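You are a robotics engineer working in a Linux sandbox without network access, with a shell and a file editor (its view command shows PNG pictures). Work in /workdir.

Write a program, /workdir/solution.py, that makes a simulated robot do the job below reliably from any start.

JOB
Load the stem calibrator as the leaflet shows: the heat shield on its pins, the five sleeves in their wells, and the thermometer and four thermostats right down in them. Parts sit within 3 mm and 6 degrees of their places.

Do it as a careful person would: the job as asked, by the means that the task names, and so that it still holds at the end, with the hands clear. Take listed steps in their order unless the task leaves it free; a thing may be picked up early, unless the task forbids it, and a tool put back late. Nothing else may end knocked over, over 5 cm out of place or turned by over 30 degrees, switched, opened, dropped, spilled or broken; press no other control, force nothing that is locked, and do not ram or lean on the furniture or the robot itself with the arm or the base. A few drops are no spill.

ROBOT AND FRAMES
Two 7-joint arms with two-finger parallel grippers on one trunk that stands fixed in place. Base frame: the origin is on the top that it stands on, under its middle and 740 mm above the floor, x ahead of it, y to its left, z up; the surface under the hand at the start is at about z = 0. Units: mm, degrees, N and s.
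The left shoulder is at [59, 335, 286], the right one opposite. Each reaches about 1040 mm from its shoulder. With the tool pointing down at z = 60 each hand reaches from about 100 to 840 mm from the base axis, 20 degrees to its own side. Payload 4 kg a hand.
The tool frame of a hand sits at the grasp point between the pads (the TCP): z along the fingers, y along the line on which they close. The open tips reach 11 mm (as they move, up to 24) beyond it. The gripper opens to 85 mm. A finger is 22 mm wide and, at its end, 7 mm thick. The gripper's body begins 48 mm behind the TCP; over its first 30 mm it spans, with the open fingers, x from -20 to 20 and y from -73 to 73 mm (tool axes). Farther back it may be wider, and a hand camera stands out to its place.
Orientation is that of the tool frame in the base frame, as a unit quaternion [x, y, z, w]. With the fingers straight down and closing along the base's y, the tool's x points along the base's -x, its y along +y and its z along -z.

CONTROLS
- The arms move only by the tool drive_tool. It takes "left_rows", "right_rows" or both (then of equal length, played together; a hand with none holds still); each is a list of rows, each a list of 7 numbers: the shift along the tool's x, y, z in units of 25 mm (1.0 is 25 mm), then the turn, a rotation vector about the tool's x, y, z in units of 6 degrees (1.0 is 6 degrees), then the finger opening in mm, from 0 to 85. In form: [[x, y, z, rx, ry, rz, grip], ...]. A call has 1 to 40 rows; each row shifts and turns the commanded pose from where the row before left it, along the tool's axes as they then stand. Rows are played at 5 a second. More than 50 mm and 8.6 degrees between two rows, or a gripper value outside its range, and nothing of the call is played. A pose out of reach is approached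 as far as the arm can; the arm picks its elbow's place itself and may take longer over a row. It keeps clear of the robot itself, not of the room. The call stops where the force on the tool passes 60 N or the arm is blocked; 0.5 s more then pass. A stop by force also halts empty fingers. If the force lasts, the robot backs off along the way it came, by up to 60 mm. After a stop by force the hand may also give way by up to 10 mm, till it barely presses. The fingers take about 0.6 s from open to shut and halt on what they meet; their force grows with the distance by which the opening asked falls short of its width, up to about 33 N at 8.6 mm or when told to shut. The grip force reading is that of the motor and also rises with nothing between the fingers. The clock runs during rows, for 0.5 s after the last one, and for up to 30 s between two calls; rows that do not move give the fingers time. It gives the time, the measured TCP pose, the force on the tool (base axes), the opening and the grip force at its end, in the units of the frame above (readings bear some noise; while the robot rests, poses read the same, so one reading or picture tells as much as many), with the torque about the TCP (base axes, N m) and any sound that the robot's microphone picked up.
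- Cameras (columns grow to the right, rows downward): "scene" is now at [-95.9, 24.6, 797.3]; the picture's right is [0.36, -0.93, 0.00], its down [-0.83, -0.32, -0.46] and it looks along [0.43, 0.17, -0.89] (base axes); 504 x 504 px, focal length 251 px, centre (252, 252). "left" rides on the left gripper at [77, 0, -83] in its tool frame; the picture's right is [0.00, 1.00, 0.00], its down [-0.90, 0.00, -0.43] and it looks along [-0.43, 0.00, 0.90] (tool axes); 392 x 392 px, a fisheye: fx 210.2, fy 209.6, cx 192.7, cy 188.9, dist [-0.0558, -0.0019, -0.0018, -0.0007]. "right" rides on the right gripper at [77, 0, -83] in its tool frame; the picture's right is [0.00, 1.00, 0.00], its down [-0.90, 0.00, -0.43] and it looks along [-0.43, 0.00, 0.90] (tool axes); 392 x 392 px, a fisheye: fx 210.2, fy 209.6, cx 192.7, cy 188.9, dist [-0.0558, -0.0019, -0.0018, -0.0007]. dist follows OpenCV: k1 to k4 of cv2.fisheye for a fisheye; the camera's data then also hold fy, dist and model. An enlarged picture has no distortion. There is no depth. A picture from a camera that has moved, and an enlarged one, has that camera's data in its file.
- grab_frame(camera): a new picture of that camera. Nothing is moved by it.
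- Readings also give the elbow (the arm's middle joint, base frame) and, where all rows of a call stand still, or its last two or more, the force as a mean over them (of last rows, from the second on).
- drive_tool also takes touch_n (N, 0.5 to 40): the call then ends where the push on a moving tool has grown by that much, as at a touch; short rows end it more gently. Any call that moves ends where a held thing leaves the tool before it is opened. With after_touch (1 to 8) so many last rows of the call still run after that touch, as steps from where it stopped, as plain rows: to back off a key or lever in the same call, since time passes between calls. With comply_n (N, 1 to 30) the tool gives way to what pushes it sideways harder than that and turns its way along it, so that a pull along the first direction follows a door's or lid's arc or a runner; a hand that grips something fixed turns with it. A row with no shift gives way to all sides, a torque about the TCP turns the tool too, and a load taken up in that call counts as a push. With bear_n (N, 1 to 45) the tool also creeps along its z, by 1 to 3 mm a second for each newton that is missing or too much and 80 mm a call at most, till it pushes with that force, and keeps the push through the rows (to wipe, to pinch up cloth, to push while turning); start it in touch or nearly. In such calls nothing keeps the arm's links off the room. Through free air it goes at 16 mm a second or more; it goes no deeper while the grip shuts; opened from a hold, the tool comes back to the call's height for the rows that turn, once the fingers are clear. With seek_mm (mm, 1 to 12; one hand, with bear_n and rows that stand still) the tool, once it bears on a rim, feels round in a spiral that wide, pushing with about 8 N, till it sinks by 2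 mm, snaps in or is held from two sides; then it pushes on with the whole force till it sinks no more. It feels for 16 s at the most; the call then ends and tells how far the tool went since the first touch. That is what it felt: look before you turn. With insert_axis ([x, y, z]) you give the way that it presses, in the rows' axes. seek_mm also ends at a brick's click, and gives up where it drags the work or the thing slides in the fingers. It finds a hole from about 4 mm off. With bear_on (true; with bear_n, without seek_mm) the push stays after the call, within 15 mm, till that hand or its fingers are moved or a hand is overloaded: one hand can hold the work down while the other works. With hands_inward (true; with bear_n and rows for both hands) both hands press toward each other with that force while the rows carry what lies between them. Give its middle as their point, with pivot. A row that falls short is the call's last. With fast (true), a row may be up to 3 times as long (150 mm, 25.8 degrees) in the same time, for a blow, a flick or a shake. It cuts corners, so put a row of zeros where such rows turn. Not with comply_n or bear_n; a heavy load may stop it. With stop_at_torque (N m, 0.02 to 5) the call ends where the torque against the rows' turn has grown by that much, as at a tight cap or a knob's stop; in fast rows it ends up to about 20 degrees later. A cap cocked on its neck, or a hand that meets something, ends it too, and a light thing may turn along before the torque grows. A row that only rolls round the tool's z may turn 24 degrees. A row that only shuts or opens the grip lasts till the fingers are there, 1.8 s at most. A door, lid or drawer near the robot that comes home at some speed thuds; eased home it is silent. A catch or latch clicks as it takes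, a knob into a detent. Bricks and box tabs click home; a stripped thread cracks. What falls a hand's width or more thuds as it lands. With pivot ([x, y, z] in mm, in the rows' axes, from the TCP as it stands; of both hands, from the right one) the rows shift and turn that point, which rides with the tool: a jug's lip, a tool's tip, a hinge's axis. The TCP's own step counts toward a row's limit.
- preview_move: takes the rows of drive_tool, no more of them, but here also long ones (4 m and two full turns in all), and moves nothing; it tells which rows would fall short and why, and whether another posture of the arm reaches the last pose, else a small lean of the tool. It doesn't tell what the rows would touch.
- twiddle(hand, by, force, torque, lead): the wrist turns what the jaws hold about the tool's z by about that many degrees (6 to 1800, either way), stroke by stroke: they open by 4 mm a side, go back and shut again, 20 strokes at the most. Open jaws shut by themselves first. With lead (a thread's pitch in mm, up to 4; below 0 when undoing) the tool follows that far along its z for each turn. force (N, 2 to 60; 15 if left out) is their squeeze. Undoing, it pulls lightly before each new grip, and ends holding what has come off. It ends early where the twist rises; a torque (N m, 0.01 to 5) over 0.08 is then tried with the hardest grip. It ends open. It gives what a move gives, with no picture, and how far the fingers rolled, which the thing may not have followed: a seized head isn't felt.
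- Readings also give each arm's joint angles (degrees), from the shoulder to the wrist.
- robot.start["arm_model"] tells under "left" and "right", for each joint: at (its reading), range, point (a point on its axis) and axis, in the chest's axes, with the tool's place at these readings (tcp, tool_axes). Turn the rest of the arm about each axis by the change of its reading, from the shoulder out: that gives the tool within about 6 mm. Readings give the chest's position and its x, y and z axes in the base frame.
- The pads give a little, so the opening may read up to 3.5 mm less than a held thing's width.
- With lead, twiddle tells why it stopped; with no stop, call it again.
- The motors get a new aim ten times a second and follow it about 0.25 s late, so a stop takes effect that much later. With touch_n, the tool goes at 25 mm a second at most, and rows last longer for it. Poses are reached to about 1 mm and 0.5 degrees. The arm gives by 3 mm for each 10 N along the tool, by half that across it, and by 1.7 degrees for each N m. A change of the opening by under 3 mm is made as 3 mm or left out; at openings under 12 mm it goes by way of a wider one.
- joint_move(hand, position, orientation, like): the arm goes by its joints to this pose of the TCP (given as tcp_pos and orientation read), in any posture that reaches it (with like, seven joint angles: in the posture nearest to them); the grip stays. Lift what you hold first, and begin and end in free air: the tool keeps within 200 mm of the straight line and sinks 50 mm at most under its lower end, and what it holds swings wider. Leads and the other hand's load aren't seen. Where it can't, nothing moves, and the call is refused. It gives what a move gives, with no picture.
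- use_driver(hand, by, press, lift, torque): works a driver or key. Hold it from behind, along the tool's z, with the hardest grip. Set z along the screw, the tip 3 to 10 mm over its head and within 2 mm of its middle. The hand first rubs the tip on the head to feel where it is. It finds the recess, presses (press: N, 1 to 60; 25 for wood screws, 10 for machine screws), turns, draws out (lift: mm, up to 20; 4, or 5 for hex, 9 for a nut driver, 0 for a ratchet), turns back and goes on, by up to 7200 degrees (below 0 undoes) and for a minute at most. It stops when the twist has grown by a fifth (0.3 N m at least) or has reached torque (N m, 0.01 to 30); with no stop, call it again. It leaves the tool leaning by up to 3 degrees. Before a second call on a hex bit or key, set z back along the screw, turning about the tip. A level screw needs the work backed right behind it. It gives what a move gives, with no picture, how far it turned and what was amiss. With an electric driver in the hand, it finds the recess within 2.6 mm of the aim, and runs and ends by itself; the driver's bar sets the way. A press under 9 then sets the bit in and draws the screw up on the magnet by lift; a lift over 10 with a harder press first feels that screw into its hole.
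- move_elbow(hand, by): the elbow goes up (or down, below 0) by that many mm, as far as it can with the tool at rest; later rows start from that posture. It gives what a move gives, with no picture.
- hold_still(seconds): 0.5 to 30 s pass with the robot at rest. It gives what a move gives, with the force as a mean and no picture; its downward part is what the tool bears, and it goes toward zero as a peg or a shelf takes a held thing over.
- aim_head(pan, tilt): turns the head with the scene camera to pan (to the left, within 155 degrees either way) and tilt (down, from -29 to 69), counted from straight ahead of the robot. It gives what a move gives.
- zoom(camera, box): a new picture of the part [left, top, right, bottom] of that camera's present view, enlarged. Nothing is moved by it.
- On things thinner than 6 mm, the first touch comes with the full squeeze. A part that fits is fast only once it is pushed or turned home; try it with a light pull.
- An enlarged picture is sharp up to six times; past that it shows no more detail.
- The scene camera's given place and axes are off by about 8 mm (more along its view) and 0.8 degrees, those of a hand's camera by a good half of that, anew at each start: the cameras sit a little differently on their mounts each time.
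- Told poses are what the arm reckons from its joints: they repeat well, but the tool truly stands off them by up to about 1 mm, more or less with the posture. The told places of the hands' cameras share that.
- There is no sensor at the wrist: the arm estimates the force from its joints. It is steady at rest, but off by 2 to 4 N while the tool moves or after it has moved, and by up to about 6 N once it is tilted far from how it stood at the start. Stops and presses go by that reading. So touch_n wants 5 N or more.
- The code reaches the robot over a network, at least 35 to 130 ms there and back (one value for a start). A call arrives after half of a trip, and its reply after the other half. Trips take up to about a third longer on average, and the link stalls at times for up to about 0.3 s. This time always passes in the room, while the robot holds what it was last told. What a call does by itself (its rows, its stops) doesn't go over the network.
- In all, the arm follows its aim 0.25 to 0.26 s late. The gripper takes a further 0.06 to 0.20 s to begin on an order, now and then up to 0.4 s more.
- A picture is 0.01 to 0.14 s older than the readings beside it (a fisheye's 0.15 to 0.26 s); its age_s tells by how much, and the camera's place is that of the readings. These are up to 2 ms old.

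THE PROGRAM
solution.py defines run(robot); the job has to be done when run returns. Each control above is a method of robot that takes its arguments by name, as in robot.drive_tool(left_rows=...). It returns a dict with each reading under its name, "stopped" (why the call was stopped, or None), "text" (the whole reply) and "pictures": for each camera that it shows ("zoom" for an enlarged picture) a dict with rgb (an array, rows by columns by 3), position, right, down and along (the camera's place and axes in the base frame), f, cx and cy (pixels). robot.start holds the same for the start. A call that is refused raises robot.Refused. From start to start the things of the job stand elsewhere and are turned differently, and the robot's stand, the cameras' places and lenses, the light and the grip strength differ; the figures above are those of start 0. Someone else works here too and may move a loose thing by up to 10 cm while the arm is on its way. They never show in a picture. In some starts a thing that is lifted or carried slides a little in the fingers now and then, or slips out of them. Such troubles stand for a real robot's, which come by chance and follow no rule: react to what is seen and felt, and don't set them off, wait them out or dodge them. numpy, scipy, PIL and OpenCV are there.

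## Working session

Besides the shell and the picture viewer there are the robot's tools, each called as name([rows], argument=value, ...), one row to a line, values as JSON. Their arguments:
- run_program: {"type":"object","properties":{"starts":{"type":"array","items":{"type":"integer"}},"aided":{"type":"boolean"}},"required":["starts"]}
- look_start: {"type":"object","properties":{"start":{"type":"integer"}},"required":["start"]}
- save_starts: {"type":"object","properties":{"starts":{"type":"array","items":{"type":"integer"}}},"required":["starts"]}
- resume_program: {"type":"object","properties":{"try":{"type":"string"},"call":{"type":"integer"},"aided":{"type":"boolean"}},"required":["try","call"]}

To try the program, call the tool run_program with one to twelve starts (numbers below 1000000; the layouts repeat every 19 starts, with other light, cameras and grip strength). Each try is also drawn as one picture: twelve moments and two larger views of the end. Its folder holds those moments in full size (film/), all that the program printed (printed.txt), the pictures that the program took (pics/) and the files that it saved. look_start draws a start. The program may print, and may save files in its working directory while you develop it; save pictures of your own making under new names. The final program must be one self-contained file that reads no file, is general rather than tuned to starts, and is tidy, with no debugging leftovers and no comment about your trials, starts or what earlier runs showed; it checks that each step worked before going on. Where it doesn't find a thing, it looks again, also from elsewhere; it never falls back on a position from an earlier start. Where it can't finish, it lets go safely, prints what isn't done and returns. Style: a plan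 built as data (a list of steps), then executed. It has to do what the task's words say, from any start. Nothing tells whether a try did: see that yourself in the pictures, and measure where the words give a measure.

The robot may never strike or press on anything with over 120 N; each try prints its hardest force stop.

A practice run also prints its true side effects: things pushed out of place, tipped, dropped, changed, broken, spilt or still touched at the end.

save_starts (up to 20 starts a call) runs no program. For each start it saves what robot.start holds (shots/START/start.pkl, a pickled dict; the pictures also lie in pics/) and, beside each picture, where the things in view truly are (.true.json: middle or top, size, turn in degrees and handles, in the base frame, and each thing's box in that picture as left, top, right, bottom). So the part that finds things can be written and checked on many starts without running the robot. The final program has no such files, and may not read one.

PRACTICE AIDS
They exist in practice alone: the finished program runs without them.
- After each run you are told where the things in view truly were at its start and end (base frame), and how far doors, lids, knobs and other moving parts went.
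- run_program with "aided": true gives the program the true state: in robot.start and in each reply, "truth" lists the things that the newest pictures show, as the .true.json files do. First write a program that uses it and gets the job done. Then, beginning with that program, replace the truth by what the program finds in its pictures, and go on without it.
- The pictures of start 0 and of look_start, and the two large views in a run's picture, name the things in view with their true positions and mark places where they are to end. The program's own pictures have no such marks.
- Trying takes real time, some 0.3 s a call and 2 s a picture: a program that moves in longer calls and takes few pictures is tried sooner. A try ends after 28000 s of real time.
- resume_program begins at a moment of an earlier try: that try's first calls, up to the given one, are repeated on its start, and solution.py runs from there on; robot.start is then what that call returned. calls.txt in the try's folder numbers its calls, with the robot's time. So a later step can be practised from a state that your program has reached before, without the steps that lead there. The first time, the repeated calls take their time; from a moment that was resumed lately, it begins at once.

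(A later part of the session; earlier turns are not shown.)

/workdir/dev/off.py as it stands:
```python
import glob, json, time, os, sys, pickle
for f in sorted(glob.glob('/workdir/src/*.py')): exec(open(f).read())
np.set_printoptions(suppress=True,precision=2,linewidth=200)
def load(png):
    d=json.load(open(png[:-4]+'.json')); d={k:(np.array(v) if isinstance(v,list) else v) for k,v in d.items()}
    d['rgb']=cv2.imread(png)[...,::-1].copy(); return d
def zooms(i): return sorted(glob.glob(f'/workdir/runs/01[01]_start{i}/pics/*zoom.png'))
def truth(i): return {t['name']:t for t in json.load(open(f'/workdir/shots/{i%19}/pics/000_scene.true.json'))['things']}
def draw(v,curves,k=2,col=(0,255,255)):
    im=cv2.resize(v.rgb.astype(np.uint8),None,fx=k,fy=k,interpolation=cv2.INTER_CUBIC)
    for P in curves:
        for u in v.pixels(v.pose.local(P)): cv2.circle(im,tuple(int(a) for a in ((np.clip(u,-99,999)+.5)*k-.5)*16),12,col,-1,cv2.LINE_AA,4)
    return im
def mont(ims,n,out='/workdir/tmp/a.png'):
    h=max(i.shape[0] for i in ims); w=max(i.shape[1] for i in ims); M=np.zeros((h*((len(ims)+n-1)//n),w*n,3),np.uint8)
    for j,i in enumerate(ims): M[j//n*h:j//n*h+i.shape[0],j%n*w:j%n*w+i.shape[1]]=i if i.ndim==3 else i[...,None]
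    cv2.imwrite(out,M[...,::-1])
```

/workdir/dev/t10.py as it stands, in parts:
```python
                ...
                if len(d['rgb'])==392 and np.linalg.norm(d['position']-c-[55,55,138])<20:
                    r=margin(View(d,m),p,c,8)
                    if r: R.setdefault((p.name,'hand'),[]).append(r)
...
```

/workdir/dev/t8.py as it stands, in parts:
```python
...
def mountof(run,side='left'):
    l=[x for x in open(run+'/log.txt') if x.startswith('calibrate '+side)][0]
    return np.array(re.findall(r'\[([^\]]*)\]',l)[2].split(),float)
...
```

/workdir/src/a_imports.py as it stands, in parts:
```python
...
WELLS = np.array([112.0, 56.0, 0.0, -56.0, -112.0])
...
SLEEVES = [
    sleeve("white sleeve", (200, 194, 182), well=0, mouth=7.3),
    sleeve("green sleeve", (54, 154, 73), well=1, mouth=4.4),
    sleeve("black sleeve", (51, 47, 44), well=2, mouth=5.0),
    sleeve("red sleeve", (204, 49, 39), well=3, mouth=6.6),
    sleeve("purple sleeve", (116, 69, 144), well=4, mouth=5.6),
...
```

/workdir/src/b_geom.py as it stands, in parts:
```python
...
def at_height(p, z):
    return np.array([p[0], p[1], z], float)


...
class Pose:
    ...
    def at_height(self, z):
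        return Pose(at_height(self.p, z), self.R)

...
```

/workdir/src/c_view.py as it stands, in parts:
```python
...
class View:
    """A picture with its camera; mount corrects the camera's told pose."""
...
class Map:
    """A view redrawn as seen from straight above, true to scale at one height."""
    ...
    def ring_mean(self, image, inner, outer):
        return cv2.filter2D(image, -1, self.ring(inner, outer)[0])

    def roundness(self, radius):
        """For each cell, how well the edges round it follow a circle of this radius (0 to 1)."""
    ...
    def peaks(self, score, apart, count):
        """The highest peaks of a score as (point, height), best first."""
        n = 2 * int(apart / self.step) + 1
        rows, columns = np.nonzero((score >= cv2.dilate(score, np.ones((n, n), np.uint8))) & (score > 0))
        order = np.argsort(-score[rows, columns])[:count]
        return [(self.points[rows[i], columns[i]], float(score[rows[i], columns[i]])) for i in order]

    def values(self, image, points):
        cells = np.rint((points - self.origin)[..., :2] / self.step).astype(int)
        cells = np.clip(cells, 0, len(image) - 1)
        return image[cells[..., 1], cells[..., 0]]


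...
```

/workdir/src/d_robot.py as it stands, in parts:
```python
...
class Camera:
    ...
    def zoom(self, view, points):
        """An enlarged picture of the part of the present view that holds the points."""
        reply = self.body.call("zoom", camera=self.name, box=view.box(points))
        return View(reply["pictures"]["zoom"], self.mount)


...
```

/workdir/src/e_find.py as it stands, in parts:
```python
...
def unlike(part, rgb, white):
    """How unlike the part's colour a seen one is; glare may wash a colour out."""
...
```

View /workdir/start0/pics/000_scene.png

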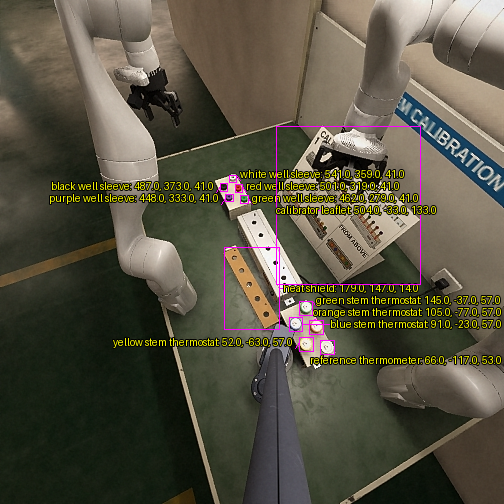

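```bash
cd /workdir && ls tmp pics | head -60; ls runs/002_start1/pics runs/003_start0/pics | head -40; cat shots/2/pics/000_scene.true.json | head -c 3000
```

```text
pics:

tmp:
a.png
b.png
m0.png
m1.png
m2.png
m3.png
mont.py
mount9.npy
mountL1.npy
runs/002_start1/pics:
000_left.json
000_left.png
000_right.json
000_right.png
000_scene.json
000_scene.png

runs/003_start0/pics:
000_left.json
000_left.png
000_right.json
000_right.png
000_scene.json
000_scene.png
002_scene.json
002_scene.png
003_zoom.json
003_zoom.png
004_zoom.json
004_zoom.png
005_zoom.json
005_zoom.png
006_zoom.json
006_zoom.png
007_zoom.json
007_zoom.png
008_zoom.json
008_zoom.png
009_zoom.json
009_zoom.png
{"time_s": 0.0, "things": [{"name": "heat shield", "centre": [186.0, 218.0, 11.0], "size": [296.0, 50.0, 8.0], "yaw": -147.0, "tilt": 17, "foot_top_z": [0.0, 22.0], "box": [206, 241, 239, 316]}, {"name": "green well sleeve", "centre": [426.0, 244.0, 41.0], "size": [26.0, 26.0, 72.0], "yaw": -135.0, "tilt": 0, "foot_top_z": [5.0, 77.0], "box": [228, 212, 235, 219]}, {"name": "white well sleeve", "centre": [506.0, 323.0, 41.0], "size": [26.0, 26.0, 72.0], "yaw": -135.0, "tilt": 0, "foot_top_z": [5.0, 77.0], "box": [216, 194, 222, 200]}, {"name": "red well sleeve", "centre": [466.0, 284.0, 41.0], "size": [26.0, 26.0, 72.0], "yaw": -135.0, "tilt": 0, "foot_top_z": [5.0, 77.0], "box": [222, 203, 228, 209]}, {"name": "black well sleeve", "centre": [452.0, 337.0, 41.0], "size": [26.0, 26.0, 72.0], "yaw": -135.0, "tilt": 0, "foot_top_z": [5.0, 77.0], "box": [208, 203, 215, 210]}, {"name": "purple well sleeve", "centre": [412.0, 298.0, 41.0], "size": [26.0, 26.0, 72.0], "yaw": -135.0, "tilt": 0, "foot_top_z": [5.0, 77.0], "box": [214, 212, 221, 219]}, {"name": "reference thermometer", "centre": [30.0, -152.0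, 53.0], "size": [32.0, 32.0, 87.0], "yaw": -135.0, "tilt": 0, "foot_top_z": [9.0, 96.0], "box": [313, 336, 325, 348]}, {"name": "orange stem thermostat", "centre": [70.0, -112.0, 57.0], "size": [32.0, 32.0, 95.0], "yaw": -135.0, "tilt": 0, "foot_top_z": [9.0, 104.0], "box": [302, 319, 314, 331]}, {"name": "yellow stem thermostat", "centre": [16.0, -98.0, 57.0], "size": [32.0, 32.0, 95.0], "yaw": -135.0, "tilt": 0, "foot_top_z": [9.0, 104.0], "box": [294, 336, 306, 348]}, {"name": "blue stem thermostat", "centre": [56.0, -59.0, 57.0], "size": [32.0, 32.0, 95.0], "yaw": -135.0, "tilt": 0, "foot_top_z": [9.0, 104.0], "box": [284, 319, 295, 331]}, {"name": "green stem thermostat", "centre": [110.0, -73.0, 57.0], "size": [32.0, 32.0, 95.0], "yaw": -135.0, "tilt": 0, "foot_top_z": [9.0, 104.0], "box": [291, 304, 303, 315]}, {"name": "calibrator leaflet", "centre": [519.0, 5.0, 133.0], "size": [420.0, 193.0, 265.0], "yaw": -127.0, "tilt": 0, "foot_top_z": [0.0, 265.0], "box": [245, 135, 363, 266]}]}
```

```bash
cd /workdir && python3 - <<'E'
import cv2,glob,numpy as np
fs=sorted(glob.glob('runs/010_start2/pics/*zoom.png'))
print(fs)
ims=[cv2.imread(f) for f in fs]
print([i.shape for i in ims])
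h=504
M=np.hstack([cv2.resize(i,(h,h)) for i in ims[:4]])
cv2.imwrite('tmp/a.png',M)
E
```

```text
['runs/010_start2/pics/006_zoom.png', 'runs/010_start2/pics/007_zoom.png', 'runs/010_start2/pics/008_zoom.png', 'runs/010_start2/pics/009_zoom.png', 'runs/010_start2/pics/010_zoom.png']
[(504, 504, 3), (504, 504, 3), (504, 504, 3), (504, 504, 3), (504, 504, 3)]
```

View /workdir/tmp/a.png

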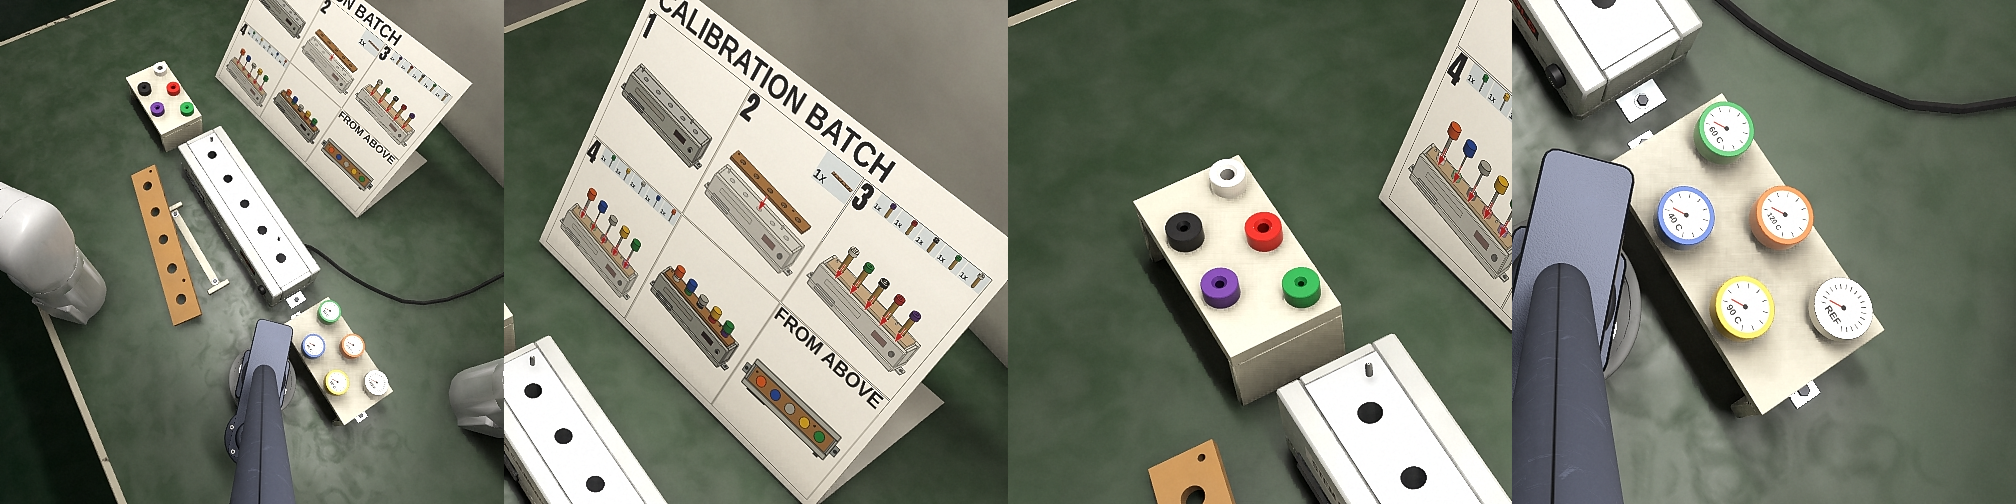

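```bash
cd /workdir && cat dev/t8.py | head -30; sed -i 's/r=margin(View(d,m),p,c,8)/r=margin(View(d,m),p,c,30)/' dev/t10.py && python3 dev/t10.py; grep -h standing runs/014_*/log.txt | awk 'NR%2==0' | head -40
```

```text
exec(open('/workdir/dev/off.py').read())
import re
def mountof(run,side='left'):
    l=[x for x in open(run+'/log.txt') if x.startswith('calibrate '+side)][0]
    return np.array(re.findall(r'\[([^\]]*)\]',l)[2].split(),float)
if __name__=='__main__':
  ims=[]
  for run in sorted(glob.glob('runs/014_start*')):
    if 'standing' not in open(run+'/log.txt').read(): continue
    m=mountof(run); T=truth(int(run.split('start')[1]))
    for p,n in ((INSTRUMENTS[2],'reference thermometer'),(SLEEVES[0],'white well sleeve')):
      c=at_height(T[n]['centre'],p.racked)
      for f in sorted(glob.glob(run+'/pics/*zoom.png')):
        d=load(f)
        if len(d['rgb'])!=392 or np.linalg.norm(d['position']-c-[55,55,138])>25: continue
        v=View(d,m); M=Map(v,c,35,0.5); rs=[np.maximum(M.roundness(r),0) for r in p.rings]; sc=np.prod(rs,0)**(1/len(rs)); P=M.peaks(sc,10,2)
        col=M.values(M.ring_mean(M.rgb,*p.band),P[0][0])
        print(run[-7:],p.name[:5],P[0][0]-c,round(P[0][1],2),round(P[1][1],2),[round(float(M.values(r,P[0][0])),2) for r in rs],col)
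        if p.well==2: ims.append(d['rgb'])
        break
  mont(ims,4)
('white sleeve', 'scene') 19 18 [0.34 0.34 0.35] [0.55 0.58 0.68]
('green sleeve', 'scene') 19 19 [0.95 1.01 1.03] [0.71 0.72 0.79]
('black sleeve', 'scene') 19 18 [0.29 0.3  0.32] [0.64 0.66 0.7 ]
('red sleeve', 'scene') 19 19 [1.03 1.03 1.04] [0.47 0.55 0.76]
('purple sleeve', 'scene') 19 19 [0.66 0.66 0.69] [0.67 0.79 0.83]
('orange thermostat', 'scene') 19 19 [0.18 0.25 0.3 ] [0.77 0.81 0.83]
('blue thermostat', 'scene') 19 19 [0.29 0.31 0.33] [0.75 0.81 0.83]
('reference thermometer', 'scene') 19 19 [0.06 0.09 0.11] [0.7  0.74 0.74]
('yellow thermostat', 'scene') 19 19 [0.29 0.3  0.31] [0.78 0.79 0.84]
('green thermostat', 'scene') 19 19 [0.41 0.48 0.5 ] [0.73 0.79 0.83]
('white sleeve', 'hand') 16 16 [0.2  0.22 0.26] [0.7  0.7  0.72]
('green sleeve', 'hand') 16 16 [0.5  0.53 0.62] [0.81 0.81 0.84]
('black sleeve', 'hand') 16 16 [0.03 0.1  0.14] [0.78 0.79 0.82]
('red sleeve', 'hand') 16 16 [0.59 0.63 0.66] [0.85 0.86 0.86]
('purple sleeve', 'hand') 17 17 [0.38 0.43 0.44] [0.78 0.8  0.81]
('orange thermostat', 'hand') 17 17 [0.28 0.31 0.35] [0.83 0.83 0.84]
('blue thermostat', 'hand') 16 16 [0.46 0.54 0.57] [0.85 0.85 0.86]
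('reference thermometer', 'hand') 16 16 [-0.38  0.1   0.12] [0.47 0.77 0.78]
('yellow thermostat', 'hand') 17 17 [0.47 0.54 0.55] [0.82 0.83 0.85]
('green thermostat', 'hand') 16 16 [0.71 0.76 0.78] [0.83 0.84 0.85]
standing white sleeve [ 0.5   0.75 -0.  ] 0.78
standing green sleeve [ 0.6  0.1 -0. ] 0.98
standing black sleeve [-0.08  0.07 -0.  ] 0.81
standing red sleeve [-0.28  0.22 -0.  ] 0.91
standing purple sleeve [ 0.03 -0.13 -0.  ] 0.93
standing orange thermostat [ 0.49  0.79 -0.  ] 0.97
standing blue thermostat [ 0.38 -0.87 -0.  ] 1.0
standing reference thermometer [-1.11  0.05 -0.  ] 0.53
standing yellow thermostat [ 0.2   0.45 -0.  ] 0.97
standing green thermostat [ 0.51 -0.39 -0.  ] 0.96
standing white sleeve [-0.7  -0.69 -0.  ] 0.65
standing green sleeve [-0.06  0.09 -0.  ] 0.93
standing black sleeve [ 0.24 -0.39  0.  ] 0.94
standing red sleeve [ 0.07 -0.41 -0.  ] 0.87
standing purple sleeve [ 0.16 -0.17 -0.  ] 0.85
standing orange thermostat [ 0.21 -0.26 -0.  ] 0.97
standing blue thermostat [-0.29 -0.81 -0.  ] 0.9
standing reference thermometer [-2.83  2.59 -0.  ] 0.78
standing yellow thermostat [-3.57  2.34 -0.  ] 0.99
standing green thermostat [-3.02  1.78 -0.  ] 0.97
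standing white sleeve [ 6.05  3.6  -0.  ] 0.65
standing green sleeve [3.97 1.99 0.  ] 0.91
standing black sleeve [ 4.85  3.57 -0.  ] 0.89
standing red sleeve [ 4.91  2.85 -0.  ] 0.85
standing purple sleeve [4.21 2.97 0.  ] 0.93
standing orange thermostat [-2.46 -1.72  0.  ] 0.96
standing blue thermostat [-2.55 -1.43  0.  ] 0.99
standing reference thermometer [-2.36 -0.99 -0.  ] 0.69
standing yellow thermostat [-2.85 -1.24  0.  ] 0.97
standing green thermostat [-2.  -1.3  0. ] 1.0
standing white sleeve [-8.38 -5.36 -0.  ] 0.63
standing green sleeve [-5.11 -3.23 -0.  ] 0.72
standing black sleeve [-6.6  -5.93 -0.  ] 0.98
standing red sleeve [-6.32 -3.81 -0.  ] 0.78
standing purple sleeve [-5.4  -5.43 -0.  ] 0.8
standing orange thermostat [ 6.12  3.49 -0.  ] 0.94
standing blue thermostat [ 6.05  2.07 -0.  ] 1.0
standing reference thermometer [ 7.8   4.99 -0.  ] 0.69
standing yellow thermostat [ 7.47  3.4  -0.  ] 0.94
standing green thermostat [ 5.03  2.83 -0.  ] 0.99
```

```bash
cd /workdir && cat > dev/t11.py <<'E'
exec(open('/workdir/dev/off.py').read())
exec(open('/workdir/dev/t8.py').read().split("if __name__")[0].split("\n",1)[1])
def tname(T,p): return [k for k in T if k.split()[0]==p.name.split()[0] and k.split()[-1]==p.name.split()[-1]][0]
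ims=[]
for run in sorted(glob.glob('runs/014_start*')):
    if 'standing' not in open(run+'/log.txt').read(): continue
    m=mountof(run); k=int(run.split('start')[1]); T=truth(k); Z=[load(f) for f in sorted(glob.glob(run+'/pics/*zoom.png'))]
    B=np.array([262,92,0.])+(35.4 if k%19 in(0,10) else 0)
    for p in (SLEEVES[0],SLEEVES[2]):
        for c in (at_height(T[tname(T,p)]['centre'],p.racked),at_height(B+WELLS[p.well]*.7071,p.seated)):
            for d in Z:
                if len(d['rgb'])==392 and np.linalg.norm(d['position']-c-[55,55,138])<20:
                    v=View(d,m); M=Map(v,c,30,0.5); sc=np.prod([np.maximum(M.roundness(r),0) for r in p.rings],0)**(1/len(p.rings)); P=M.peaks(sc,10,1)
                    if P[0][1]<.45: continue
                    b=M.values(M.ring_mean(M.rgb,*p.band),P[0][0])
                    print(k,p.name,b.round(),[round(float(unlike(o,b,np.ones(3))),2) for o in SLEEVES])
                    if p.well==2: ims.append(cv2.resize(d['rgb'],(196,196)))
mont(ims,8)
E
python3 dev/t11.py
```

```text
10 white sleeve [174. 159. 138.] [0.06, 0.58, 0.33, 0.55, 0.48]
10 white sleeve [193. 178. 156.] [0.04, 0.58, 0.36, 0.56, 0.48]
10 black sleeve [62. 57. 50.] [0.32, 0.64, 0.06, 0.64, 0.51]
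10 black sleeve [50. 45. 39.] [0.37, 0.66, 0.03, 0.66, 0.53]
13 white sleeve [197. 182. 160.] [0.04, 0.58, 0.36, 0.56, 0.48]
13 white sleeve [180. 166. 146.] [0.05, 0.58, 0.34, 0.56, 0.48]
13 black sleeve [49. 46. 43.] [0.38, 0.65, 0.02, 0.71, 0.51]
13 black sleeve [42. 39. 36.] [0.41, 0.67, 0.05, 0.72, 0.54]
15 white sleeve [233. 219. 204.] [0.05, 0.6, 0.41, 0.57, 0.45]
15 white sleeve [237. 223. 211.] [0.06, 0.6, 0.41, 0.58, 0.44]
15 black sleeve [80. 74. 73.] [0.26, 0.64, 0.12, 0.63, 0.41]
15 black sleeve [68. 63. 62.] [0.3, 0.65, 0.08, 0.64, 0.43]
4 white sleeve [151. 138. 120.] [0.09, 0.58, 0.29, 0.56, 0.48]
4 white sleeve [158. 145. 126.] [0.08, 0.58, 0.3, 0.56, 0.48]
4 black sleeve [32. 30. 27.] [0.47, 0.7, 0.11, 0.75, 0.57]
4 black sleeve [28. 26. 23.] [0.5, 0.73, 0.14, 0.76, 0.6]
5 white sleeve [167. 158. 143.] [0.05, 0.57, 0.31, 0.58, 0.45]
5 white sleeve [174. 164. 149.] [0.04, 0.57, 0.33, 0.58, 0.46]
5 black sleeve [54. 51. 48.] [0.35, 0.65, 0.02, 0.68, 0.49]
5 black sleeve [41. 39. 36.] [0.41, 0.68, 0.05, 0.71, 0.53]
6 white sleeve [241. 230. 210.] [0.05, 0.58, 0.42, 0.59, 0.47]
6 white sleeve [243. 233. 213.] [0.06, 0.58, 0.42, 0.59, 0.47]
6 black sleeve [98. 90. 82.] [0.2, 0.6, 0.17, 0.6, 0.45]
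6 black sleeve [86. 79. 72.] [0.23, 0.61, 0.14, 0.61, 0.46]
8 white sleeve [193. 181. 161.] [0.02, 0.58, 0.36, 0.57, 0.47]
8 white sleeve [171. 159. 141.] [0.05, 0.58, 0.32, 0.57, 0.47]
8 black sleeve [63. 58. 52.] [0.31, 0.63, 0.06, 0.65, 0.49]
8 black sleeve [45. 41. 37.] [0.4, 0.67, 0.04, 0.69, 0.53]
9 white sleeve [177. 166. 147.] [0.04, 0.57, 0.33, 0.57, 0.48]
9 white sleeve [189. 177. 156.] [0.03, 0.57, 0.35, 0.57, 0.48]
9 black sleeve [66. 62. 57.] [0.3, 0.62, 0.07, 0.65, 0.49]
9 black sleeve [46. 43. 39.] [0.39, 0.66, 0.04, 0.7, 0.53]
```

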